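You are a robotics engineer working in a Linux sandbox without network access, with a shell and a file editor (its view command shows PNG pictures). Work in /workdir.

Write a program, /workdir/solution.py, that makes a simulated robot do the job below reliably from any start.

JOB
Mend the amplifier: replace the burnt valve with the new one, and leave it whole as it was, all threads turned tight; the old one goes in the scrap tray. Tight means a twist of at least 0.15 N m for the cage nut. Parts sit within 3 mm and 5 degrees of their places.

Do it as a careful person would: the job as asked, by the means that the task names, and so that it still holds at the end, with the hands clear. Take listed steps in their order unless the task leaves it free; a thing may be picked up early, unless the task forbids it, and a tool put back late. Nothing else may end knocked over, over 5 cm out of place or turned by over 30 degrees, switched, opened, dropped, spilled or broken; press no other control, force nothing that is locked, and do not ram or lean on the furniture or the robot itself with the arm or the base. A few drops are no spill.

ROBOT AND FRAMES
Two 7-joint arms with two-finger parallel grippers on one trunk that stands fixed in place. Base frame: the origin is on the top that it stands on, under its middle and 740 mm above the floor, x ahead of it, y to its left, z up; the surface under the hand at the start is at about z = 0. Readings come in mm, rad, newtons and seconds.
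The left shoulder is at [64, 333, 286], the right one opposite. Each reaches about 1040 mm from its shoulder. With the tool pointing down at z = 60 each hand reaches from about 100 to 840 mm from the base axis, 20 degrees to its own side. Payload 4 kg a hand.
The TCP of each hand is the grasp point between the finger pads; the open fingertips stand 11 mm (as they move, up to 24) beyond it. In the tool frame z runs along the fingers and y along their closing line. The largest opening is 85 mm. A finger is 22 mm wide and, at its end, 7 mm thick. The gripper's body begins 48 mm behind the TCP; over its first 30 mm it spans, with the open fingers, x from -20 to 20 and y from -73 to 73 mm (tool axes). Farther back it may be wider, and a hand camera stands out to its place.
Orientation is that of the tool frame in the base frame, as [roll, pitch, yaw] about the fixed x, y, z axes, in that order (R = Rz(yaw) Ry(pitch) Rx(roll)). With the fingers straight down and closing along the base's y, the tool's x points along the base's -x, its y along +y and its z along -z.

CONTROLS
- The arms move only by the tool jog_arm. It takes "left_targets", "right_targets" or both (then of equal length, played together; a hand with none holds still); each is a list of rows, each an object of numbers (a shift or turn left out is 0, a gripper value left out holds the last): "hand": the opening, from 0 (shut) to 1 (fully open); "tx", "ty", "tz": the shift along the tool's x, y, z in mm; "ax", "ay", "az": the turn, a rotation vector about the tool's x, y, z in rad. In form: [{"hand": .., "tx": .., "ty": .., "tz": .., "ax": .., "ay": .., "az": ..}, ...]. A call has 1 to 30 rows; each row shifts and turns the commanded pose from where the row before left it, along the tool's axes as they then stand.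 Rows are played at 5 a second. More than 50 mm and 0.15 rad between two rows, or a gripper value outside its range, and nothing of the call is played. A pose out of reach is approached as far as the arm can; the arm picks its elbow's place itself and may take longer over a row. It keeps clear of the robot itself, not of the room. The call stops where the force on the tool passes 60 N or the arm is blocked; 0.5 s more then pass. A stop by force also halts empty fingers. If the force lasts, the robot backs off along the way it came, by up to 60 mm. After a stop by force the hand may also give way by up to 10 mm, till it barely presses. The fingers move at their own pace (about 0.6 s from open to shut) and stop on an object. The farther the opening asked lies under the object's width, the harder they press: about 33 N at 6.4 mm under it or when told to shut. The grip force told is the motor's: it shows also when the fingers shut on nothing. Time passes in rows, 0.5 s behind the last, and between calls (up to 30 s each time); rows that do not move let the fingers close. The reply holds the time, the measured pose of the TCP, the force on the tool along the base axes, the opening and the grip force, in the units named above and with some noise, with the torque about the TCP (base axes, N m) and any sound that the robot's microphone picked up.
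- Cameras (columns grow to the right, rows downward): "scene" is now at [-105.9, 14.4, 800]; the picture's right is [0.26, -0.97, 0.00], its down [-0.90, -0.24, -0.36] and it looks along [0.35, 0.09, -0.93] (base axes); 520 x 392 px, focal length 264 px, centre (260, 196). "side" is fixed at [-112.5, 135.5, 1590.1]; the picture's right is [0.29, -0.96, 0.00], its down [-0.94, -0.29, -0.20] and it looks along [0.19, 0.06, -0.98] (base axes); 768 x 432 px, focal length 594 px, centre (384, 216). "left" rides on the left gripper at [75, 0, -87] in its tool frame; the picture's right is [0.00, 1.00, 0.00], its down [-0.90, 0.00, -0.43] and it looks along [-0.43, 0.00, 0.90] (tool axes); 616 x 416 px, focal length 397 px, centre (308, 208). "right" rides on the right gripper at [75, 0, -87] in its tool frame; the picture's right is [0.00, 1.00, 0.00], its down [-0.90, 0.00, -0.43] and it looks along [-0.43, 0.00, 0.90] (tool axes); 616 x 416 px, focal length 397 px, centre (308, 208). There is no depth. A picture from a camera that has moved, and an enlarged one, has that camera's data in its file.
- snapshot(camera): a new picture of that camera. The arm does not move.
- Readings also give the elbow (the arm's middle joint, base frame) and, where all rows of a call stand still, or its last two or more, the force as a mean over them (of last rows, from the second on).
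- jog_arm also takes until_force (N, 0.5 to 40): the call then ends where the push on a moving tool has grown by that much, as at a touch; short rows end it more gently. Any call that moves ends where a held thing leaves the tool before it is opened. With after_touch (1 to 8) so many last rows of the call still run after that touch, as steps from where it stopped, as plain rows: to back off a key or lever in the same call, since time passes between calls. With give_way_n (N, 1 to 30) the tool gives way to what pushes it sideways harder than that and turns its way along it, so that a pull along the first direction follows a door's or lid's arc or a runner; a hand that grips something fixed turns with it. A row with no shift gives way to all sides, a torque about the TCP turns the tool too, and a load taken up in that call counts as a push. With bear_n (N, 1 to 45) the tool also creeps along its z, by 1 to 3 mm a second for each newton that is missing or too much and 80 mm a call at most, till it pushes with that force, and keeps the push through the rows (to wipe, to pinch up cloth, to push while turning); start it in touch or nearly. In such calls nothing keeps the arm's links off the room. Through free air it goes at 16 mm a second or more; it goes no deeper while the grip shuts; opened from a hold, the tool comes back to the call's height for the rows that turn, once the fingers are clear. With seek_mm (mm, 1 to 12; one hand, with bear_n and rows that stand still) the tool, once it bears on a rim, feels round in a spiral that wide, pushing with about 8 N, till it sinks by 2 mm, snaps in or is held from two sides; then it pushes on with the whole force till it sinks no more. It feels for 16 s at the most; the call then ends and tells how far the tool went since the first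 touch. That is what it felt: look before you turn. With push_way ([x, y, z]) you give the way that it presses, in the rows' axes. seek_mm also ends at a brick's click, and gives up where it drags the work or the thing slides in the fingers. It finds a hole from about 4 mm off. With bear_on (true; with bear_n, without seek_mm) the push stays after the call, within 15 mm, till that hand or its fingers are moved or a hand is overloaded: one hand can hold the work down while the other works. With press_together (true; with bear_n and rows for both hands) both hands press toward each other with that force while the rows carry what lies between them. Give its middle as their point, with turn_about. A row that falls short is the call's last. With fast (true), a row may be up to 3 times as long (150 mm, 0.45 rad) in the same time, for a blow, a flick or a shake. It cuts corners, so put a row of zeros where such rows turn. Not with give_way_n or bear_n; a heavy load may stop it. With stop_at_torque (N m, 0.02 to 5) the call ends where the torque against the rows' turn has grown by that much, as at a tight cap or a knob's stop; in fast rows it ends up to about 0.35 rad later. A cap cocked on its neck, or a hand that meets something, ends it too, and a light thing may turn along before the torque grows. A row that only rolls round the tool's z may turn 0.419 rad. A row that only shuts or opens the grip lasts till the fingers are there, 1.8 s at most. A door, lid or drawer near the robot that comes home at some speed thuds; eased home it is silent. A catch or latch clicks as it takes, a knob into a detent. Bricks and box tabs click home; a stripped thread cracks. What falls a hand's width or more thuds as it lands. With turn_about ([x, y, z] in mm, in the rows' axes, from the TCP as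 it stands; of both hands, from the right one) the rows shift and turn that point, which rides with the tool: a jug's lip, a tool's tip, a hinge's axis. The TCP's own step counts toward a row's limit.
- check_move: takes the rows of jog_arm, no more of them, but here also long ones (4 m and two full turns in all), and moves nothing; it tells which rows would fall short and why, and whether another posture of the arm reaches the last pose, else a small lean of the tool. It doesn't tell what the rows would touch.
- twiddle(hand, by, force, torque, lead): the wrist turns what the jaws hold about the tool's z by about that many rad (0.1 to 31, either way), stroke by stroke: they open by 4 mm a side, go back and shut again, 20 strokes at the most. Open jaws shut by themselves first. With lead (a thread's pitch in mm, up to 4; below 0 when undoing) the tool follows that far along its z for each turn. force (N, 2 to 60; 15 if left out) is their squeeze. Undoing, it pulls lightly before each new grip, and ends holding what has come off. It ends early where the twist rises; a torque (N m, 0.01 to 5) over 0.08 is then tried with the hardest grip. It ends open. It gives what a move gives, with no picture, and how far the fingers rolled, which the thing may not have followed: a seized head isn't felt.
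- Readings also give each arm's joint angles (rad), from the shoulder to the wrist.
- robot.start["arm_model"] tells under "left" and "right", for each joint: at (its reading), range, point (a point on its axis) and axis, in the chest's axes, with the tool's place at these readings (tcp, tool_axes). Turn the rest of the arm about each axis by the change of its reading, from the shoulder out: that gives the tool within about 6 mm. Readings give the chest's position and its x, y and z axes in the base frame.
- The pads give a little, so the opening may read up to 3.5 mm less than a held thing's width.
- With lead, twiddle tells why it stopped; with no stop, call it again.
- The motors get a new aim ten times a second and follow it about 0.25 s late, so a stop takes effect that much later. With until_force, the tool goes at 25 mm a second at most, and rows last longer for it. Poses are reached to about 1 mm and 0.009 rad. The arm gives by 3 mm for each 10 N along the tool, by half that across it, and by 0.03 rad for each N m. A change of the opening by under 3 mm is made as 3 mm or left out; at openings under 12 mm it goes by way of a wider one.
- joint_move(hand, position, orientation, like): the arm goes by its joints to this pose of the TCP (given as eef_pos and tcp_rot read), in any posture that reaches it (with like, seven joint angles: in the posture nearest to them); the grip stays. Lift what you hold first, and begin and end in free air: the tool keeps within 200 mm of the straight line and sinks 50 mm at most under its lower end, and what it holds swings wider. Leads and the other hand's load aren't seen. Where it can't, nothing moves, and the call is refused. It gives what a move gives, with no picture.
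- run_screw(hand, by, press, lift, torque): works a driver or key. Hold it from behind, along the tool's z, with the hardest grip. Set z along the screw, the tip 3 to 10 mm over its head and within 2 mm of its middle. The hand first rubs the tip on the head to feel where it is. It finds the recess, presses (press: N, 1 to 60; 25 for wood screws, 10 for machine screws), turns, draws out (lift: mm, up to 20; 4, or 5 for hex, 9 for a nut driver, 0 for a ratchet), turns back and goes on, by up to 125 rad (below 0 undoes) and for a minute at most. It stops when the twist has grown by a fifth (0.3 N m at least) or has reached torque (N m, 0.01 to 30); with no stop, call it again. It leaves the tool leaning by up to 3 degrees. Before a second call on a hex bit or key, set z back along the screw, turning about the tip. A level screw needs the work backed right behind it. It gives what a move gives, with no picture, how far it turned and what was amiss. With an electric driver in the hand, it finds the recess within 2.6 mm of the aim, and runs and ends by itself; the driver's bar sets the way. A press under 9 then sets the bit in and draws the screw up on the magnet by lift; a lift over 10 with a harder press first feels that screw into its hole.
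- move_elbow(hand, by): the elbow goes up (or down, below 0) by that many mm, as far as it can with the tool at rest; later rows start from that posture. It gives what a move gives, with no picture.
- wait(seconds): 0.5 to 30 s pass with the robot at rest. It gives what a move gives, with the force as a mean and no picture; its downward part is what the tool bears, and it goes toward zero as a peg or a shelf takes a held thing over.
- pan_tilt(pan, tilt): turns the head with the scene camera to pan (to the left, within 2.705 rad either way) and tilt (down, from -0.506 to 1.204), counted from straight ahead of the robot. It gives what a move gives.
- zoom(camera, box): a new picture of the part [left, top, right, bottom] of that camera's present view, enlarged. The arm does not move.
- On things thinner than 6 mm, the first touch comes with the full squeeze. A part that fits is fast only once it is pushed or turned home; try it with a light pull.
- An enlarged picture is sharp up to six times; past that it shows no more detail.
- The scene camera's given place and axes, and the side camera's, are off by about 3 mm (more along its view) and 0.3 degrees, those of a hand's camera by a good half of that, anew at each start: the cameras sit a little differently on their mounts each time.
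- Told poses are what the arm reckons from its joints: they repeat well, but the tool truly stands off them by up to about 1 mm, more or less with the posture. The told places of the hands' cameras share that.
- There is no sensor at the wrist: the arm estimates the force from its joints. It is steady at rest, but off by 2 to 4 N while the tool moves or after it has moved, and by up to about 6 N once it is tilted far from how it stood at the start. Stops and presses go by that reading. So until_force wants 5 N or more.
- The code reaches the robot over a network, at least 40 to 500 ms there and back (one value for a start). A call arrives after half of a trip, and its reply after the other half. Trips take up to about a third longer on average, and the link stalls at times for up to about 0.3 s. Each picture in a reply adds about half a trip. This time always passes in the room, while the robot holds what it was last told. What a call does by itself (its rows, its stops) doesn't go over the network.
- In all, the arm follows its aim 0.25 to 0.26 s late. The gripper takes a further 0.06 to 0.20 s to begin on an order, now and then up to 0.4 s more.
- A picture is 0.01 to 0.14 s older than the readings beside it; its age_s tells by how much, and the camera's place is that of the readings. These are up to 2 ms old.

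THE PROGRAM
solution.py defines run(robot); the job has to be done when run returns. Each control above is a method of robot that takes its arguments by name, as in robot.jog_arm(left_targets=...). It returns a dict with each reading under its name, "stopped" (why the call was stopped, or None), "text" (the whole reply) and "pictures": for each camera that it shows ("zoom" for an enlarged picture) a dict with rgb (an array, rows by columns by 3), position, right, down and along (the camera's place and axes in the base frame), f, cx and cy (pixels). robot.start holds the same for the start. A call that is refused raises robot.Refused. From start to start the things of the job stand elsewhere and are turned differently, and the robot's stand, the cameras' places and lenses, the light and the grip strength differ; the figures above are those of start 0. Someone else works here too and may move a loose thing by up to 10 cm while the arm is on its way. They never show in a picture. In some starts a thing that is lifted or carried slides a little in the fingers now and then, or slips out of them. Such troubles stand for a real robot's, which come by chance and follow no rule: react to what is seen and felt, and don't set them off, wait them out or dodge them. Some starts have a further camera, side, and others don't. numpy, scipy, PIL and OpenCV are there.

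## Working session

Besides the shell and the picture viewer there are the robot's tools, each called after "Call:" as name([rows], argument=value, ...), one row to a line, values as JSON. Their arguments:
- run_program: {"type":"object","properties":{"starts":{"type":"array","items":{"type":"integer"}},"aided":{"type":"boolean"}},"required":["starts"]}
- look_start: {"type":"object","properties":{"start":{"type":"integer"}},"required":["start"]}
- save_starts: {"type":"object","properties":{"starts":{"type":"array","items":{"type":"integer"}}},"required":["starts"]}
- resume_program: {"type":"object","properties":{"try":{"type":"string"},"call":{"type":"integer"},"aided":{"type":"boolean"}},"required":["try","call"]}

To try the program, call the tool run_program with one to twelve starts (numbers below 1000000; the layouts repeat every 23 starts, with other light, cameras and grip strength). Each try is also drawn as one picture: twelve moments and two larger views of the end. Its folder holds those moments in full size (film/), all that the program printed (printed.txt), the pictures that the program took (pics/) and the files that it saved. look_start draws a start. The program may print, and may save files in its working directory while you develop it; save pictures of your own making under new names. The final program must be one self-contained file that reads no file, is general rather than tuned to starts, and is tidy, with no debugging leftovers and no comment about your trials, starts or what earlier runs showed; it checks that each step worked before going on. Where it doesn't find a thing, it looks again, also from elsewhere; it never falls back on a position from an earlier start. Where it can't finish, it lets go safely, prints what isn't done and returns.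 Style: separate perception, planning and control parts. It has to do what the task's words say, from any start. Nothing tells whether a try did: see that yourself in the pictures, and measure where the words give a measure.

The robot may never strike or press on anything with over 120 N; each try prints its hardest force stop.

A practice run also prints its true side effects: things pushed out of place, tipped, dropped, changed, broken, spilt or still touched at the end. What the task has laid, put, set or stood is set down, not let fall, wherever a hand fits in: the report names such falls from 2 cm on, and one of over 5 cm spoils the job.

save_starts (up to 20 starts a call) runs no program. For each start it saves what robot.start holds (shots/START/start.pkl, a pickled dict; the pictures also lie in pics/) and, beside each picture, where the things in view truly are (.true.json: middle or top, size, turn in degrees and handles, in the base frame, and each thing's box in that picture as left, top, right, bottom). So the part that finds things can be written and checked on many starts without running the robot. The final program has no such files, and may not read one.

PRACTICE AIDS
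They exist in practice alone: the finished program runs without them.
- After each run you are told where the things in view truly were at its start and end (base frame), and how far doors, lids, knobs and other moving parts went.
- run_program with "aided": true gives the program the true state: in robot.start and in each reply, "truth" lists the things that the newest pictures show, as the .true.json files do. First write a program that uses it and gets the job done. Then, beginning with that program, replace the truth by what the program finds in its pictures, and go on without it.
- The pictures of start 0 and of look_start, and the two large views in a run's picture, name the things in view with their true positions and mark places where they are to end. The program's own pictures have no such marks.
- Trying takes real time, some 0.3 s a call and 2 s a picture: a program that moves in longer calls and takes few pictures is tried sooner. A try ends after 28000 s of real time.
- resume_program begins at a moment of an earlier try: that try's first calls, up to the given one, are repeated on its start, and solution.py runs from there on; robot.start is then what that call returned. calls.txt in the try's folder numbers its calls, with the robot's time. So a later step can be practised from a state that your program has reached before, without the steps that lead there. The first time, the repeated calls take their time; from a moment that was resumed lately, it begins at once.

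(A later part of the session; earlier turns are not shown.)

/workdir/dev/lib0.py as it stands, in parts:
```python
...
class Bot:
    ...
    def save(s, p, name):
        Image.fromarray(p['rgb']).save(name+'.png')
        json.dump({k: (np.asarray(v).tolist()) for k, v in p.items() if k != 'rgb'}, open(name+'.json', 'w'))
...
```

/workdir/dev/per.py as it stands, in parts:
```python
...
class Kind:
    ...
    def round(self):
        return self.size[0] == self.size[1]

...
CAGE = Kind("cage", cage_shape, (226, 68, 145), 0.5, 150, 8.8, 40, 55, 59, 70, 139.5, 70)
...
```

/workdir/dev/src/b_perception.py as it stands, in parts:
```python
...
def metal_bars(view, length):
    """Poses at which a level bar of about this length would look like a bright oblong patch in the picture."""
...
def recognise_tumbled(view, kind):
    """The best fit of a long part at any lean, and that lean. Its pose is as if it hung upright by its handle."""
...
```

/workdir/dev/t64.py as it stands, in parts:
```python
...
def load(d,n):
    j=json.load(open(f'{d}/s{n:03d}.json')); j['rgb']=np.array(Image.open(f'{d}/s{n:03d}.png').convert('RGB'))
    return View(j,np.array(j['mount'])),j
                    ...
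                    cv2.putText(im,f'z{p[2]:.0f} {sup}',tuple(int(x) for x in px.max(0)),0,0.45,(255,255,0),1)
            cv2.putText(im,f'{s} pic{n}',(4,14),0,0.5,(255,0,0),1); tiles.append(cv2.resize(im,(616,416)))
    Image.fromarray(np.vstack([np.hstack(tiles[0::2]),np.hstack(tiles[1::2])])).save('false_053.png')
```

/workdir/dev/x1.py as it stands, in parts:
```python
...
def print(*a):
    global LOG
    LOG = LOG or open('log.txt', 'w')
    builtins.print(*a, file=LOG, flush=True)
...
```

Call:
run_program(starts=[4,9,14,15,8,20,21,2], aided=true)

```text
start 4: the program ran to its end; ended at 769 s after 383 calls; force stops 0; side effects: none; picture: runs/063_start4/film.png
truly, at the start (base frame, mm): amplifier chassis middle [236.0, 142.0, 94.0], turned -86.0 degrees; valve cage middle [193.0, 139.0, 128.0], turned -86.0 degrees; good valve middle [191.0, 167.0, 102.0], turned -86.0 degrees; new valve middle [208.0, -51.0, 55.0], turned -142.0 degrees; cage nut middle [186.0, 235.0, 184.0], turned -86.0 degrees; cage nut middle [200.0, 43.0, 184.0], turned -86.0 degrees; burnt valve middle [195.0, 111.0, 102.0], turned -86.0 degrees; scrap tray top [40.0, -165.0, 2.0], turned -66.0 degrees; amplifier leaflet middle [479.0, 481.0, 133.0], turned -89.0 degrees; valve stand middle [226.0, -74.0, 11.0], turned -52.0 degrees
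truly, at the end (base frame, mm): amplifier chassis middle [236.0, 142.0, 94.0], turned -86.0 degrees; valve clamp middle [193.0, 139.0, 154.0], turned -86.0 degrees; valve cage middle [484.0, -27.0, 73.0], turned -90.0 degrees; good valve middle [191.0, 167.0, 102.0], turned -86.0 degrees; new valve middle [208.0, -51.0, 55.0], turned -142.0 degrees; cage nut middle [367.0, -200.0, 8.0], turned 90.0 degrees; cage nut middle [470.0, -244.0, 8.0], turned 17.0 degrees; burnt valve middle [195.0, 111.0, 102.0], turned -86.0 degrees; scrap tray top [40.0, -165.0, 2.0], turned -66.0 degrees; valve stand middle [226.0, -74.0, 11.0], turned -52.0 degrees; scrap tray middle [40.0, -165.0, 18.0], turned -66.0 degrees; amplifier leaflet middle [479.0, 481.0, 133.0], turned -89.0 degrees
drop [363.  40. 137.] [([409.0, 69.0, 34.0], 90)] ok 1
drop [291.  83. 204.] [([457.0, 89.0, 34.0], 90)] ok 2
drop [460. -16.  56.] [([410.0, -19.0, 73.0], 0)] ok 3
drop [217. 124. 205.] [([248.0, 88.0, 167.0], 30)] ok 4

start 9: the program ran to its end; ended at 494 s after 193 calls; force stops 0; side effects: none; picture: runs/063_start9/film.png
truly, at the start (base frame, mm): amplifier chassis middle [200.0, 134.0, 94.0], turned -91.0 degrees; valve cage middle [157.0, 135.0, 128.0], turned -91.0 degrees; new valve middle [338.0, -61.0, 55.0], turned 180.0 degrees; cage nut middle [159.0, 231.0, 184.0], turned -91.0 degrees; cage nut middle [155.0, 39.0, 184.0], turned -91.0 degrees; scrap tray top [53.0, -153.0, 2.0], turned -82.0 degrees; valve stand middle [338.0, -91.0, 11.0], turned -90.0 degrees
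truly, at the end (base frame, mm): amplifier chassis middle [200.0, 134.0, 94.0], turned -91.0 degrees; valve clamp middle [158.0, 135.0, 154.0], turned -91.0 degrees; valve cage middle [519.0, 125.0, 34.0], turned -90.0 degrees; good valve middle [158.0, 163.0, 102.0], turned -91.0 degrees; new valve middle [338.0, -61.0, 55.0], turned 180.0 degrees; clamp cap middle [158.0, 199.0, 155.0], turned -91.0 degrees; clamp cap middle [156.0, 71.0, 155.0], turned -91.0 degrees; cage nut middle [336.0, -226.0, 8.0], turned 91.0 degrees; cage nut middle [471.0, -246.0, 8.0], turned 19.0 degrees; burnt valve middle [157.0, 107.0, 102.0], turned -91.0 degrees; scrap tray top [53.0, -153.0, 2.0], turned -82.0 degrees; valve stand middle [338.0, -91.0, 11.0], turned -90.0 degrees; scrap tray middle [53.0, -153.0, 18.0], turned -82.0 degrees; amplifier leaflet middle [447.0, 462.0, 133.0], turned -80.0 degrees
drop [258.  83. 204.] [([519.0, 125.0, 34.0], 90)] FAILED 1 the cage was not found [([519.0, 125.0, 34.0], 90)]

start 14: the program ran to its end; ended at 895 s after 457 calls; force stops 0; side effects: none; picture: runs/063_start14/film.png
truly, at the start (base frame, mm): amplifier chassis middle [197.0, 143.0, 94.0], turned -91.0 degrees; valve cage middle [154.0, 143.0, 128.0], turned -91.0 degrees; new valve middle [344.0, -45.0, 55.0], turned 167.0 degrees; cage nut middle [156.0, 239.0, 184.0], turned -91.0 degrees; cage nut middle [153.0, 47.0, 184.0], turned -91.0 degrees; scrap tray top [183.0, -127.0, 2.0], turned -96.0 degrees; valve stand middle [337.0, -74.0, 11.0], turned -103.0 degrees; amplifier leaflet middle [417.0, 397.0, 133.0], turned -89.0 degrees
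truly, at the end (base frame, mm): amplifier chassis middle [197.0, 142.0, 94.0], turned -91.0 degrees; valve clamp middle [154.0, 143.0, 154.0], turned -91.0 degrees; valve cage middle [494.0, -35.0, 73.0], turned -90.0 degrees; good valve middle [155.0, 171.0, 102.0], turned -91.0 degrees; new valve middle [373.0, -176.0, 15.0], turned 108.0 degrees; clamp cap middle [155.0, 207.0, 155.0], turned -91.0 degrees; clamp cap middle [153.0, 79.0, 155.0], turned -91.0 degrees; cage nut middle [350.0, -211.0, 8.0], turned 88.0 degrees; cage nut middle [475.0, -249.0, 8.0], turned 18.0 degrees; burnt valve middle [154.0, 115.0, 102.0], turned -91.0 degrees; scrap tray top [183.0, -127.0, 2.0], turned -96.0 degrees; valve stand middle [336.0, -75.0, 11.0], turned -103.0 degrees; scrap tray middle [183.0, -127.0, 18.0], turned -96.0 degrees; amplifier leaflet middle [419.0, 406.0, 133.0], turned -88.0 degrees
drop [286.  74. 163.] [([204.0, 94.0, 168.0], 30)] ok 1
drop [259.  87. 204.] [([412.0, 21.0, 45.0], 105)] ok 2
drop [256.  89. 199.] [([204.0, 105.0, 169.0], 30)] ok 3
drop [285.  76. 163.] [([330.0, 81.0, 84.0], 6)] ok 4

start 15: the program ran to its end; ended at 541 s after 259 calls; force stops 0; side effects: none; picture: runs/063_start15/film.png
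truly, at the start (base frame, mm): amplifier chassis middle [204.0, 78.0, 94.0], turned -90.0 degrees; valve cage middle [161.0, 78.0, 128.0], turned -90.0 degrees; new valve middle [265.0, -171.0, 55.0], turned -162.0 degrees; cage nut middle [161.0, 174.0, 184.0], turned -90.0 degrees; cage nut middle [162.0, -18.0, 184.0], turned -90.0 degrees; scrap tray top [53.0, -171.0, 2.0], turned -89.0 degrees; valve stand middle [274.0, -200.0, 11.0], turned -72.0 degrees
truly, at the end (base frame, mm): amplifier chassis middle [204.0, 78.0, 94.0], turned -90.0 degrees; valve clamp middle [162.0, 78.0, 154.0], turned -90.0 degrees; valve cage middle [173.0, 72.0, 136.0], turned -90.0 degrees; good valve middle [161.0, 106.0, 102.0], turned -90.0 degrees; new valve middle [265.0, -171.0, 55.0], turned -162.0 degrees; cage nut middle [476.0, -314.0, 8.0], turned 128.0 degrees; cage nut middle [469.0, -247.0, 8.0], turned 19.0 degrees; burnt valve middle [161.0, 50.0, 102.0], turned -90.0 degrees; scrap tray top [53.0, -171.0, 2.0], turned -89.0 degrees; valve stand middle [274.0, -200.0, 11.0], turned -72.0 degrees; scrap tray middle [53.0, -171.0, 18.0], turned -89.0 degrees; amplifier leaflet middle [463.0, 466.0, 133.0], turned -90.0 degrees
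drop [458. -21.  40.] [([370.0, -6.0, 46.0], 80)] ok 1
drop [160.  79. 204.] [([173.0, 72.0, 136.0], 19)] FAILED 2 the cage could not be gripped [([173.0, 72.0, 136.0], 19)]

start 8: the program ran to its end; ended at 526 s after 260 calls; force stops 0; side effects: none; picture: runs/063_start8/film.png
truly, at the start (base frame, mm): amplifier chassis middle [182.0, 115.0, 94.0], turned -98.0 degrees; valve cage middle [139.0, 121.0, 128.0], turned -98.0 degrees; new valve middle [249.0, -175.0, 55.0], turned -175.0 degrees; cage nut middle [152.0, 217.0, 184.0], turned -98.0 degrees; cage nut middle [126.0, 26.0, 184.0], turned -98.0 degrees; scrap tray top [75.0, -175.0, 2.0], turned -98.0 degrees
truly, at the end (base frame, mm): amplifier chassis middle [182.0, 115.0, 94.0], turned -98.0 degrees; valve clamp middle [139.0, 121.0, 154.0], turned -98.0 degrees; valve cage middle [380.0, 34.0, 34.0], turned -90.0 degrees; good valve middle [143.0, 149.0, 102.0], turned -98.0 degrees; new valve middle [249.0, -175.0, 55.0], turned -175.0 degrees; clamp cap middle [148.0, 185.0, 155.0], turned -98.0 degrees; clamp cap middle [130.0, 58.0, 155.0], turned -98.0 degrees; cage nut middle [372.0, -200.0, 8.0], turned 90.0 degrees; cage nut middle [471.0, -246.0, 8.0], turned 18.0 degrees; burnt valve middle [135.0, 94.0, 102.0], turned -98.0 degrees; scrap tray top [75.0, -175.0, 2.0], turned -98.0 degrees; valve stand middle [251.0, -205.0, 11.0], turned -85.0 degrees; scrap tray middle [75.0, -175.0, 18.0], turned -98.0 degrees; amplifier leaflet middle [454.0, 482.0, 133.0], turned -84.0 degrees
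drop [273.  62. 139.] [([183.0, 80.0, 169.0], 30)] ok 1
drop [193.  98. 206.] [([380.0, 34.0, 34.0], 90)] FAILED 2 the cage could not be gripped [([380.0, 34.0, 34.0], 90)]

start 20: the program ran to its end; ended at 737 s after 317 calls; force stops 0; side effects: none; picture: runs/063_start20/film.png
truly, at the start (base frame, mm): amplifier chassis middle [177.0, 113.0, 94.0], turned -90.0 degrees; valve cage middle [134.0, 114.0, 128.0], turned -90.0 degrees; new valve middle [377.0, -50.0, 55.0], turned 149.0 degrees; cage nut middle [134.0, 210.0, 184.0], turned -90.0 degrees; cage nut middle [133.0, 18.0, 184.0], turned -90.0 degrees; scrap tray top [74.0, -174.0, 2.0], turned -94.0 degrees; valve stand middle [361.0, -76.0, 11.0], turned -121.0 degrees
truly, at the end (base frame, mm): amplifier chassis middle [177.0, 113.0, 94.0], turned -90.0 degrees; valve clamp middle [133.0, 113.0, 154.0], turned -90.0 degrees; valve cage middle [276.0, -99.0, 46.0], turned -125.0 degrees; good valve middle [134.0, 141.0, 102.0], turned -90.0 degrees; new valve middle [483.0, -144.0, 15.0], turned 106.0 degrees; clamp cap middle [134.0, 177.0, 155.0], turned -90.0 degrees; clamp cap middle [134.0, 49.0, 155.0], turned -90.0 degrees; cage nut middle [295.0, -192.0, 8.0], turned 125.0 degrees; cage nut middle [365.0, -200.0, 8.0], turned 19.0 degrees; burnt valve middle [134.0, 85.0, 102.0], turned -90.0 degrees; scrap tray top [74.0, -174.0, 2.0], turned -94.0 degrees; valve stand middle [385.0, -78.0, 11.0], turned -134.0 degrees; scrap tray middle [74.0, -174.0, 18.0], turned -94.0 degrees; amplifier leaflet middle [453.0, 528.0, 133.0], turned -90.0 degrees
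drop [179.  79. 206.] [([134.0, 113.0, 128.0], 0)] ok 1
drop [178.  76. 204.] [([189.0, 40.0, 161.0], 30)] ok 2
drop [ 396. -104.  114.] [([276.0, -99.0, 46.0], 105)] FAILED 3 the cage was not found [([276.0, -99.0, 46.0], 105)]

start 21: the program ran to its end; ended at 714 s after 297 calls; force stops 0; side effects: none; picture: runs/063_start21/film.png
truly, at the start (base frame, mm): amplifier chassis middle [192.0, 120.0, 94.0], turned -73.0 degrees; valve cage middle [151.0, 107.0, 128.0], turned -73.0 degrees; new valve middle [179.0, -135.0, 55.0], turned -170.0 degrees; cage nut middle [123.0, 198.0, 184.0], turned -73.0 degrees; cage nut middle [180.0, 15.0, 184.0], turned -73.0 degrees; scrap tray top [61.0, -152.0, 2.0], turned -91.0 degrees; valve stand middle [184.0, -165.0, 11.0], turned -80.0 degrees
truly, at the end (base frame, mm): amplifier chassis middle [192.0, 120.0, 94.0], turned -73.0 degrees; valve clamp middle [153.0, 107.0, 154.0], turned -73.0 degrees; valve cage middle [207.0, 80.0, 186.0], turned -91.0 degrees; good valve middle [143.0, 134.0, 102.0], turned -73.0 degrees; new valve middle [179.0, -135.0, 55.0], turned -170.0 degrees; cage nut middle [367.0, -198.0, 8.0], turned 128.0 degrees; cage nut middle [471.0, -243.0, 8.0], turned 20.0 degrees; burnt valve middle [160.0, 80.0, 102.0], turned -73.0 degrees; scrap tray top [61.0, -152.0, 2.0], turned -91.0 degrees; valve stand middle [184.0, -165.0, 11.0], turned -80.0 degrees; scrap tray middle [61.0, -152.0, 18.0], turned -91.0 degrees; amplifier leaflet middle [452.0, 480.0, 133.0], turned -94.0 degrees
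drop [374.  16. 135.] [([422.0, 18.0, 34.0], 90)] ok 1
own slip ok 2
drop [236.  74. 205.] [([208.0, 81.0, 186.0], 41)] FAILED 3 the cage was not found [([207.0, 80.0, 186.0], 40)]

start 2: the program ran to its end; ended at 640 s after 281 calls; force stops 0; side effects: none; picture: runs/063_start2/film.png
truly, at the start (base frame, mm): amplifier chassis middle [229.0, 157.0, 94.0], turned -97.0 degrees; valve cage middle [186.0, 162.0, 128.0], turned -97.0 degrees; new valve middle [313.0, -66.0, 55.0], turned 156.0 degrees; cage nut middle [197.0, 257.0, 184.0], turned -97.0 degrees; cage nut middle [175.0, 67.0, 184.0], turned -97.0 degrees; scrap tray top [137.0, -133.0, 2.0], turned -67.0 degrees; valve stand middle [301.0, -93.0, 11.0], turned -114.0 degrees
truly, at the end (base frame, mm): amplifier chassis middle [229.0, 157.0, 94.0], turned -97.0 degrees; valve clamp middle [186.0, 162.0, 154.0], turned -97.0 degrees; valve cage middle [510.0, 158.0, 34.0], turned -81.0 degrees; good valve middle [190.0, 190.0, 102.0], turned -97.0 degrees; new valve middle [313.0, -66.0, 55.0], turned 156.0 degrees; clamp cap middle [194.0, 226.0, 155.0], turned -97.0 degrees; clamp cap middle [179.0, 99.0, 155.0], turned -97.0 degrees; cage nut middle [331.0, -225.0, 8.0], turned 149.0 degrees; cage nut middle [474.0, -246.0, 8.0], turned -37.0 degrees; burnt valve middle [183.0, 134.0, 102.0], turned -97.0 degrees; scrap tray top [137.0, -133.0, 2.0], turned -67.0 degrees; valve stand middle [301.0, -93.0, 11.0], turned -114.0 degrees; scrap tray middle [137.0, -133.0, 18.0], turned -67.0 degrees; amplifier leaflet middle [490.0, 528.0, 133.0], turned -91.0 degrees
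drop [262. 113. 205.] [([510.0, 158.0, 34.0], 90)] FAILED 1 the cage was not found [([510.0, 158.0, 34.0], 90)]
```

```bash
cd /workdir/dev; cp old/solution_061.py ../solution.py; for s in 15 8; do echo == $s; awk '/TEST drop/{buf=""} {buf=buf"\n"$0} END{print buf}' ../runs/063_start$s/log.txt | grep -v "^  #" | cut -c1-200 | head -24; done; for s in 9 20 21 2; do echo == $s; awk '/TEST drop/{buf=""} {buf=buf"\n"$0} END{print buf}' ../runs/063_start$s/log.txt | grep -E "REC|CALL|RAISE|snapshot" | cut -c1-190 | head -40; done
```

```text
== 15

TEST drop at [186.8  69.6 203.7  89.8] outward 0
CALL note_drop (<cage [485.9 -30.3  -0.   89.8] lean=0>)
FIT locate pic39 chassis_shape (8, 2) d=[-0.8 -0.5 -0.  -0. ] -> [159.4  77.5  -0.   90.5] s=0.79 
FIT locate_height pic39 cage_shape (3, 16) d=[ 1.2  0.  -2.8 -0.1] -> [161.3  78.   52.2  90.4] s=0.45 truth-fit=[11.7 -6.   4.8] tilt 19
CALL pull_out (<cage [160.2  78.   52.2  90.5] lean=0>)
FIT locate pic40 chassis_shape (8, 2) d=[-0.9 -0.3 -0.  -0.2] -> [159.3  77.7  -0.   90.3] s=0.73 
FIT locate pic41 chassis_shape (8, 2) d=[-0.9 -0.1 -0.  -0.2] -> [159.3  77.9  -0.   90.3] s=0.75 
FIT locate pic42 chassis_shape (8, 2) d=[-0.8 -0.2 -0.  -0.2] -> [159.4  77.8  -0.   90.3] s=0.73 
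RAISE pull_out Unfinished the cage could not be gripped
TEST failed
CALL withdraw ()
END 540.6 mount [1.5 0.5 3.7] [ 0.5 -0.5 -0. ] amp [160.2  78.    0.   90.5]
== 8

TEST drop at [246.3  74.7 206.   89.8] outward 0
CALL note_drop (<cage [484.7 -28.3   0.   89.7] lean=0>)
FIT locate pic41 chassis_shape (8, 2) d=[ 0.4 -0.5  0.   0.2] -> [140.  119.8   0.   82.2] s=0.96 
FIT locate_height pic41 cage_shape (3, 16) d=[ 1.  -0.  11.  -0.1] -> [140.6 120.2  66.   82. ] s=0.35 truth-fit=[239.4 -86.2 -66. ] tilt 90
CALL pull_out (<cage [139.5 120.2  66.   82. ] lean=0>)
FIT locate pic42 chassis_shape (8, 2) d=[ 0.8 -0.2  0.   0.1] -> [140.3 120.    0.   82.1] s=0.79 
CALL take_hold (<cage [139.5 120.2  66.   82. ] lean=0>, 8.80)
RET take_hold False 
FIT locate pic43 chassis_shape (8, 2) d=[ 0.8 -0.1  0.   0.1] -> [140.4 120.1   0.   82.1] s=0.78 
CALL take_hold (<cage [139.5 120.2  66.   82. ] lean=0>, 8.80)
RET take_hold False 
FIT locate pic44 chassis_shape (8, 2) d=[ 0.8 -0.   0.   0.1] -> [140.4 120.2   0.   82.1] s=0.75 
CALL take_hold (<cage [139.5 120.2  66.   82. ] lean=0>, 8.80)
RET take_hold False 
RAISE pull_out Unfinished the cage could not be gripped
TEST failed
CALL withdraw ()
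END 526.5 mount [-0.5 -2.   0.5] [-0.5  0.3  0. ] amp [139.5 120.2   0.   82. ]
== 9
CALL note_drop (<cage [490.8 -29.2   0.   89.9] lean=0>)
CALL pick_up (<cage [258.1  82.8   0.   89.9] lean=None>)
CALL find (<cage [258.1  82.8   0.   89.9] lean=None>)
CALL sightings (<cage [258.1  82.8   0.   89.9] lean=None>)
  #146 snapshot {'camera': 'right'} pic 23
REC pic23 cage -> [ 453.6  124.  -109.6  -90.3] s=0.80 m=54 lean=(-0.323973705840897, 90.12301798863042) truth-fit=[ 65.4   1.  109.6] tilt 90
CALL identify (<cage [ 453.6  124.  -109.6  -90.3] lean=(-0.323973705840897, 90.12301798863042)>)
CALL sightings (<cage [ 453.6  124.  -109.6  -90.3] lean=(-0.323973705840897, 90.12301798863042)>)
  #149 snapshot {'camera': 'right'} pic 24
CALL identify (<cage [176.  112.9  -0.   88.8] lean=0>)
CALL sightings (<cage [176.  112.9  -0.   88.8] lean=0>)
  #152 snapshot {'camera': 'right'} pic 25
CALL sightings (<cage [176.  112.9  -0.   88.8] lean=0>)
  #155 snapshot {'camera': 'right'} pic 26
REC pic26 cage -> [ 454.7  122.2 -110.9  -90.4] s=0.84 m=65 lean=(-0.3826838480245694, 90.19127567666168) truth-fit=[ 64.3   2.8 110.9] tilt 90
CALL identify (<cage [ 454.7  122.2 -110.9  -90.4] lean=(-0.3826838480245694, 90.19127567666168)>)
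CALL sightings (<cage [ 454.7  122.2 -110.9  -90.4] lean=(-0.3826838480245694, 90.19127567666168)>)
  #158 snapshot {'camera': 'right'} pic 27
REC pic27 cage -> [ 450.9  124.4 -106.1  -89.8] s=0.89 m=69 lean=(1.055758124177979, 90.2111774738574) truth-fit=[ 68.1   0.6 106.1] tilt 90
CALL identify (<cage [ 450.9  124.4 -106.1  -89.8] lean=(1.055758124177979, 90.2111774738574)>)
CALL sightings (<cage [ 450.9  124.4 -106.1  -89.8] lean=(1.055758124177979, 90.2111774738574)>)
  #161 snapshot {'camera': 'right'} pic 28
CALL sightings (<cage [ 450.9  124.4 -106.1  -89.8] lean=(1.055758124177979, 90.2111774738574)>)
  #164 snapshot {'camera': 'right'} pic 29
CALL sightings (<cage [ 450.9  124.4 -106.1  -89.8] lean=(1.055758124177979, 90.2111774738574)>)
  #167 snapshot {'camera': 'right'} pic 30
CALL identify (<cage [ 390.  -465.2    0.   180.1] lean=0>)
  #170 snapshot {'camera': 'right'} pic 31
  #173 snapshot {'camera': 'right'} pic 32
  #176 snapshot {'camera': 'right'} pic 33
CALL sightings (<cage [ 390.  -465.2    0.   180.1] lean=0>)
  #179 snapshot {'camera': 'right'} pic 34
CALL identify (<cage [ 462.1 -449.2    0.    -0.2] lean=0>)
  #182 snapshot {'camera': 'right'} pic 35
  #185 snapshot {'camera': 'right'} pic 36
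CALL sightings (<cage [ 462.1 -449.2    0.    -0.2] lean=0>)
  #189 snapshot {'camera': 'right'} pic 37
REC pic37 cage -> [ 452.9  125.3 -108.1  -90.1] s=0.85 m=81 lean=(0.06666576263690274, 90.0788023273376) truth-fit=[ 66.1  -0.3 108.1] tilt 90
CALL identify (<cage [ 452.9  125.3 -108.1  -90.1] lean=(0.06666576263690274, 90.0788023273376)>)
RAISE find Unfinished the cage was not found
== 20
CALL note_drop (<cage [ 505.2 -195.3   -0.    90.1] lean=0>)
CALL pick_up (<cage [ 396.3 -104.3    0.    90.1] lean=None>)
CALL find (<cage [ 396.3 -104.3    0.    90.1] lean=None>)
CALL sightings (<cage [ 396.3 -104.3    0.    90.1] lean=None>)
  #277 snapshot {'camera': 'right'} pic 49
CALL sightings (<cage [ 396.3 -104.3    0.    90.1] lean=None>)
  #280 snapshot {'camera': 'right'} pic 50
CALL identify (<cage [325.5 -93.7   0.  137.2] lean=0>)
CALL sightings (<cage [325.5 -93.7   0.  137.2] lean=0>)
  #283 snapshot {'camera': 'right'} pic 51
CALL sightings (<cage [325.5 -93.7   0.  137.2] lean=0>)
  #286 snapshot {'camera': 'right'} pic 52
CALL sightings (<cage [325.5 -93.7   0.  137.2] lean=0>)
  #289 snapshot {'camera': 'right'} pic 53
CALL sightings (<cage [325.5 -93.7   0.  137.2] lean=0>)
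  #292 snapshot {'camera': 'right'} pic 54
CALL sightings (<cage [325.5 -93.7   0.  137.2] lean=0>)
  #295 snapshot {'camera': 'right'} pic 55
CALL sightings (<cage [325.5 -93.7   0.  137.2] lean=0>)
  #298 snapshot {'camera': 'right'} pic 56
CALL identify (<cage [ 254.4 -500.     0.     0.2] lean=0>)
  #301 snapshot {'camera': 'right'} pic 57
  #304 snapshot {'camera': 'right'} pic 58
  #307 snapshot {'camera': 'right'} pic 59
CALL sightings (<cage [ 254.4 -500.     0.     0.2] lean=0>)
  #310 snapshot {'camera': 'right'} pic 60
CALL identify (<cage [113.3  72.6   0.   90.1] lean=0>)
CALL sightings (<cage [113.3  72.6   0.   90.1] lean=0>)
  #313 snapshot {'camera': 'right'} pic 61
RAISE find Unfinished the cage was not found
RAISE pick_up Unfinished the cage was not found
CALL withdraw ()
== 21
CALL note_drop (<cage [486.2 -29.6   0.   90.1] lean=0>)
CALL pick_up (<cage [236.3  74.    0.   90.1] lean=None>)
CALL find (<cage [236.3  74.    0.   90.1] lean=None>)
CALL sightings (<cage [236.3  74.    0.   90.1] lean=None>)
  #254 snapshot {'camera': 'right'} pic 45
CALL identify (<cage [157.   42.5  -0.   91. ] lean=0>)
CALL sightings (<cage [157.   42.5  -0.   91. ] lean=0>)
  #257 snapshot {'camera': 'right'} pic 46
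CALL sightings (<cage [157.   42.5  -0.   91. ] lean=0>)
  #260 snapshot {'camera': 'right'} pic 47
CALL identify (<cage [182.7 -29.8   0.  126.3] lean=0>)
  #263 snapshot {'camera': 'right'} pic 48
  #266 snapshot {'camera': 'right'} pic 49
  #269 snapshot {'camera': 'right'} pic 50
CALL sightings (<cage [182.7 -29.8   0.  126.3] lean=0>)
  #275 snapshot {'camera': 'right'} pic 51
REC pic51 cage -> [ 159.9  -40.  -110.7  -64. ] s=0.71 m=49 lean=(3.388457308257777, -89.39978731173747) truth-fit=[ 47.1 120.  198.7] tilt 40
CALL identify (<cage [ 159.9  -40.  -110.7  -64. ] lean=(3.388457308257777, -89.39978731173747)>)
CALL sightings (<cage [ 159.9  -40.  -110.7  -64. ] lean=(3.388457308257777, -89.39978731173747)>)
  #278 snapshot {'camera': 'right'} pic 52
CALL sightings (<cage [ 159.9  -40.  -110.7  -64. ] lean=(3.388457308257777, -89.39978731173747)>)
  #281 snapshot {'camera': 'right'} pic 53
CALL sightings (<cage [ 159.9  -40.  -110.7  -64. ] lean=(3.388457308257777, -89.39978731173747)>)
  #284 snapshot {'camera': 'right'} pic 54
CALL sightings (<cage [ 159.9  -40.  -110.7  -64. ] lean=(3.388457308257777, -89.39978731173747)>)
  #287 snapshot {'camera': 'right'} pic 55
CALL sightings (<cage [ 159.9  -40.  -110.7  -64. ] lean=(3.388457308257777, -89.39978731173747)>)
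  #290 snapshot {'camera': 'right'} pic 56
CALL sightings (<cage [ 159.9  -40.  -110.7  -64. ] lean=(3.388457308257777, -89.39978731173747)>)
  #293 snapshot {'camera': 'right'} pic 57
CALL identify (<cage [230.6 112.8  -0.   84.9] lean=0>)
RAISE find Unfinished the cage was not found
RAISE pick_up Unfinished the cage was not found
CALL withdraw ()
== 2
CALL note_drop (<cage [484.4 -28.8   0.   90.4] lean=0>)
CALL pick_up (<cage [261.9 113.3   0.   90.4] lean=None>)
CALL find (<cage [261.9 113.3   0.   90.4] lean=None>)
CALL sightings (<cage [261.9 113.3   0.   90.4] lean=None>)
  #232 snapshot {'camera': 'right'} pic 50
REC pic50 cage -> [ 444.3  147.4 -106.   -80.7] s=0.80 m=54 lean=(0.5403513875923857, 90.53571539340079) truth-fit=[ 65.7  10.6 106. ] tilt 90
CALL identify (<cage [ 444.3  147.4 -106.   -80.7] lean=(0.5403513875923857, 90.53571539340079)>)
CALL sightings (<cage [ 444.3  147.4 -106.   -80.7] lean=(0.5403513875923857, 90.53571539340079)>)
  #235 snapshot {'camera': 'right'} pic 51
CALL sightings (<cage [ 444.3  147.4 -106.   -80.7] lean=(0.5403513875923857, 90.53571539340079)>)
  #238 snapshot {'camera': 'right'} pic 52
CALL sightings (<cage [ 444.3  147.4 -106.   -80.7] lean=(0.5403513875923857, 90.53571539340079)>)
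  #241 snapshot {'camera': 'right'} pic 53
REC pic53 cage -> [ 445.6  147.5 -107.5  -81.2] s=0.87 m=73 lean=(-0.2190485629160739, 90.66853366810147) truth-fit=[ 64.4  10.5 107.5] tilt 90
CALL identify (<cage [ 445.6  147.5 -107.5  -81.2] lean=(-0.2190485629160739, 90.66853366810147)>)
CALL sightings (<cage [ 445.6  147.5 -107.5  -81.2] lean=(-0.2190485629160739, 90.66853366810147)>)
  #244 snapshot {'camera': 'right'} pic 54
REC pic54 cage -> [ 444.2  146.6 -107.   -80.8] s=0.97 m=92 lean=(0.44573095394620943, 90.61993311848525) truth-fit=[ 65.8  11.4 107. ] tilt 90
CALL identify (<cage [ 444.2  146.6 -107.   -80.8] lean=(0.44573095394620943, 90.61993311848525)>)
CALL sightings (<cage [ 444.2  146.6 -107.   -80.8] lean=(0.44573095394620943, 90.61993311848525)>)
  #247 snapshot {'camera': 'right'} pic 55
CALL sightings (<cage [ 444.2  146.6 -107.   -80.8] lean=(0.44573095394620943, 90.61993311848525)>)
  #250 snapshot {'camera': 'right'} pic 56
REC pic56 cage -> [ 397.4 -348.7    0.     0.3] s=0.62 m=22 lean=0 truth-fit=[112.6 506.7  -0. ] tilt 90
CALL identify (<cage [ 397.4 -348.7    0.     0.3] lean=0>)
  #253 snapshot {'camera': 'right'} pic 57
  #256 snapshot {'camera': 'right'} pic 58
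  #259 snapshot {'camera': 'right'} pic 59
CALL sightings (<cage [ 397.4 -348.7    0.     0.3] lean=0>)
  #262 snapshot {'camera': 'right'} pic 60
CALL identify (<cage [ 439.  -416.1    0.   180. ] lean=0>)
  #265 snapshot {'camera': 'right'} pic 61
  #268 snapshot {'camera': 'right'} pic 62
  #271 snapshot {'camera': 'right'} pic 63
CALL sightings (<cage [ 439.  -416.1    0.   180. ] lean=0>)
  #274 snapshot {'camera': 'right'} pic 64
CALL sightings (<cage [ 439.  -416.1    0.   180. ] lean=0>)
  #277 snapshot {'camera': 'right'} pic 65
REC pic65 cage -> [ 447.   148.  -108.9  -81.4] s=0.84 m=83 lean=(-0.4320325905726732, 90.2153950342078) truth-fit=[ 63.   10.  108.9] tilt 90
CALL identify (<cage [ 447.   148.  -108.9  -81.4] lean=(-0.4320325905726732, 90.2153950342078)>)
```

```bash
cd /workdir/dev; python3 - <<'E'
from t64 import *
np.set_printoptions(precision=1,suppress=True,linewidth=160)
tiles=[]
for s,ns in ((20,(49,50,51)),(21,(45,46,47)),(21,(52,54,56))):
    row=[]
    for n in ns:
        v,j=load(f'/workdir/runs/063_start{s}',n); im=j['rgb'].copy()
        f,l=recognise_tumbled(v,CAGE)
        print(s,n,np.array(j['tcp']),f.pose,round(f.support,2),np.array(l),'bars',len(list(metal_bars(v,70))))
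        cv2.putText(im,f'{s} pic{n}',(4,14),0,0.5,(255,0,0),1); row.append(cv2.resize(im,(616,416)))
    tiles.append(np.hstack(row))
Image.fromarray(np.vstack(tiles)).save('v74.png')
E
sed -n 260,373p src/b_perception.py | grep -n -A4 "def is_metal"; grep -h -A2 "CALL note_drop (<cage" ../runs/0[3-6]*/log.txt | grep "locate_height.*cage_shape" | sed -E 's/.*s=([0-9.]+) truth-fit=(\[.*\]) tilt ([0-9]+).*/\1 \2 \3/' | sort -n
```

```text
20 49 [396.7 -79.5 290.3] [ 215.8  -60.5 -112.1 -124.6] 0.61 [ 0.3 92.5] bars 11
20 50 [ 421.1 -104.1  289.9] [   0.     0.  -139.5    0. ] 0 [0. 0.] bars 0
20 51 [ 470.2 -109.4  299.7] [   0.     0.  -139.5    0. ] 0 [0. 0.] bars 0
21 45 [236.8  98.8 289.4] [135.   19.5 -57.7 -57.5] 0.57 [  3.4 -89.1] bars 22
21 46 [260.8  73.7 290.7] [246.7  68.3  90.1 -90.4] 0.58 [ 9.4 50.8] bars 17
21 47 [189.5  50.4 300.4] [256.3  67.9  80.1 -90.4] 0.59 [11.5 24.6] bars 20
21 52 [450.3 110.3 300.2] [   0.     0.  -139.5    0. ] 0 [0. 0.] bars 0
21 54 [ 469.9 -109.5  300.9] [   0.     0.  -139.5    0. ] 0 [0. 0.] bars 0
21 56 [ 470.4 -329.5  299.9] [   0.     0.  -139.5    0. ] 0 [0. 0.] bars 0
47:def is_metal(colours):
48-    red, yellow = hues(colours)
49-    return (colours.mean(-1) > 82) & (np.abs(red + 0.03) < 0.1) & (np.abs(yellow - red - 0.18) < 0.1)
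50-
51-
```

View /workdir/dev/v74.png

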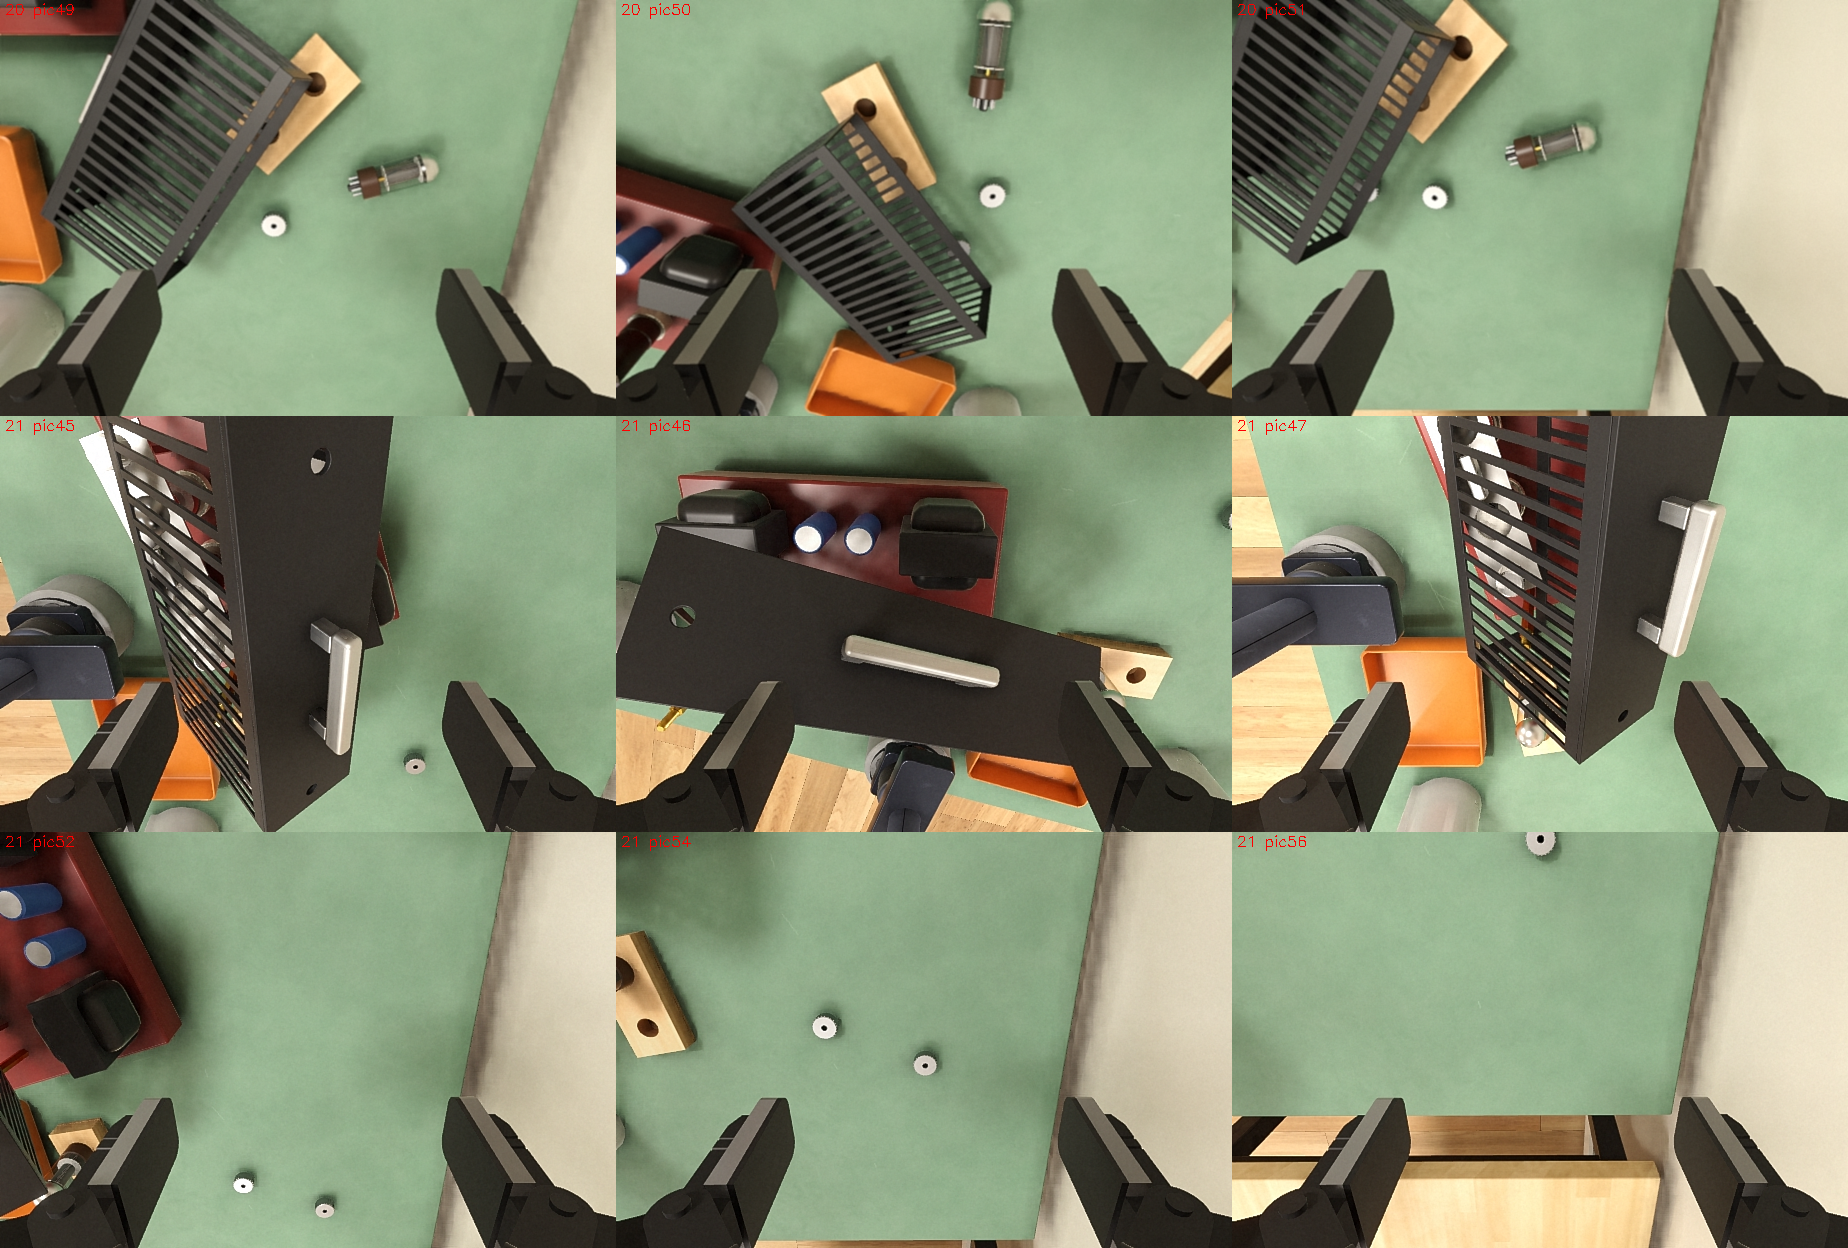

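```bash
cd /workdir/dev; for f in ../runs/0[3-6]*/log.txt; do grep -v "^  #" $f | grep -A3 "CALL note_drop (<\(cage \[\|clamp \[\)" | grep "locate_height"; done | sed -E 's/.*pic[0-9]+ ([a-z_]+).*s=([0-9.]+) (.*)/\1 \2 \3/' | sort | uniq | head -50; echo; cat ../runs/0[4-6]*/log.txt | grep -v "^  #" | grep -A1 "CALL check_home (<cage" | grep locate_height | sed -E 's/.*s=([0-9.]+).*/\1/' | sort -n | tr '\n' ' '
```

```text
cage_shape 0.12 truth-fit=[ 50.3 -34.1  20.4] tilt 30
cage_shape 0.14 truth-fit=[ 55.9 -50.9  20.4] tilt 30
cage_shape 0.14 truth-fit=[259.6 -57.8 -63.7] tilt 90
cage_shape 0.15 truth-fit=[ 53.4 -73.1  26.9] tilt 30
cage_shape 0.20 truth-fit=[ 245.7 -126.   -50.6] tilt 94
cage_shape 0.35 truth-fit=[ 263.2 -134.9  -52.4] tilt 90
cage_shape 0.35 truth-fit=[239.4 -86.2 -66. ] tilt 90
cage_shape 0.45 truth-fit=[11.7 -6.   4.8] tilt 19
cage_shape 0.87 truth-fit=[ 0.5 -1.3 -0.5] tilt 0
cage_shape 0.87 truth-fit=[-1.4 -0.1 -0.7] tilt 0

0.05 0.28 0.58 0.64 0.71 0.72 0.72 0.72 0.73 0.73 0.73 0.74 0.74 0.76 0.76 0.76 0.76 0.77 0.78 0.78 0.78 0.78 0.78 0.79 0.81 0.81 0.82 0.82 0.82 0.82 0.83 0.83 0.83 0.83 0.83 0.85 0.85 0.85 0.85 0.85 0.86 0.86 0.86 0.86 0.86 
```

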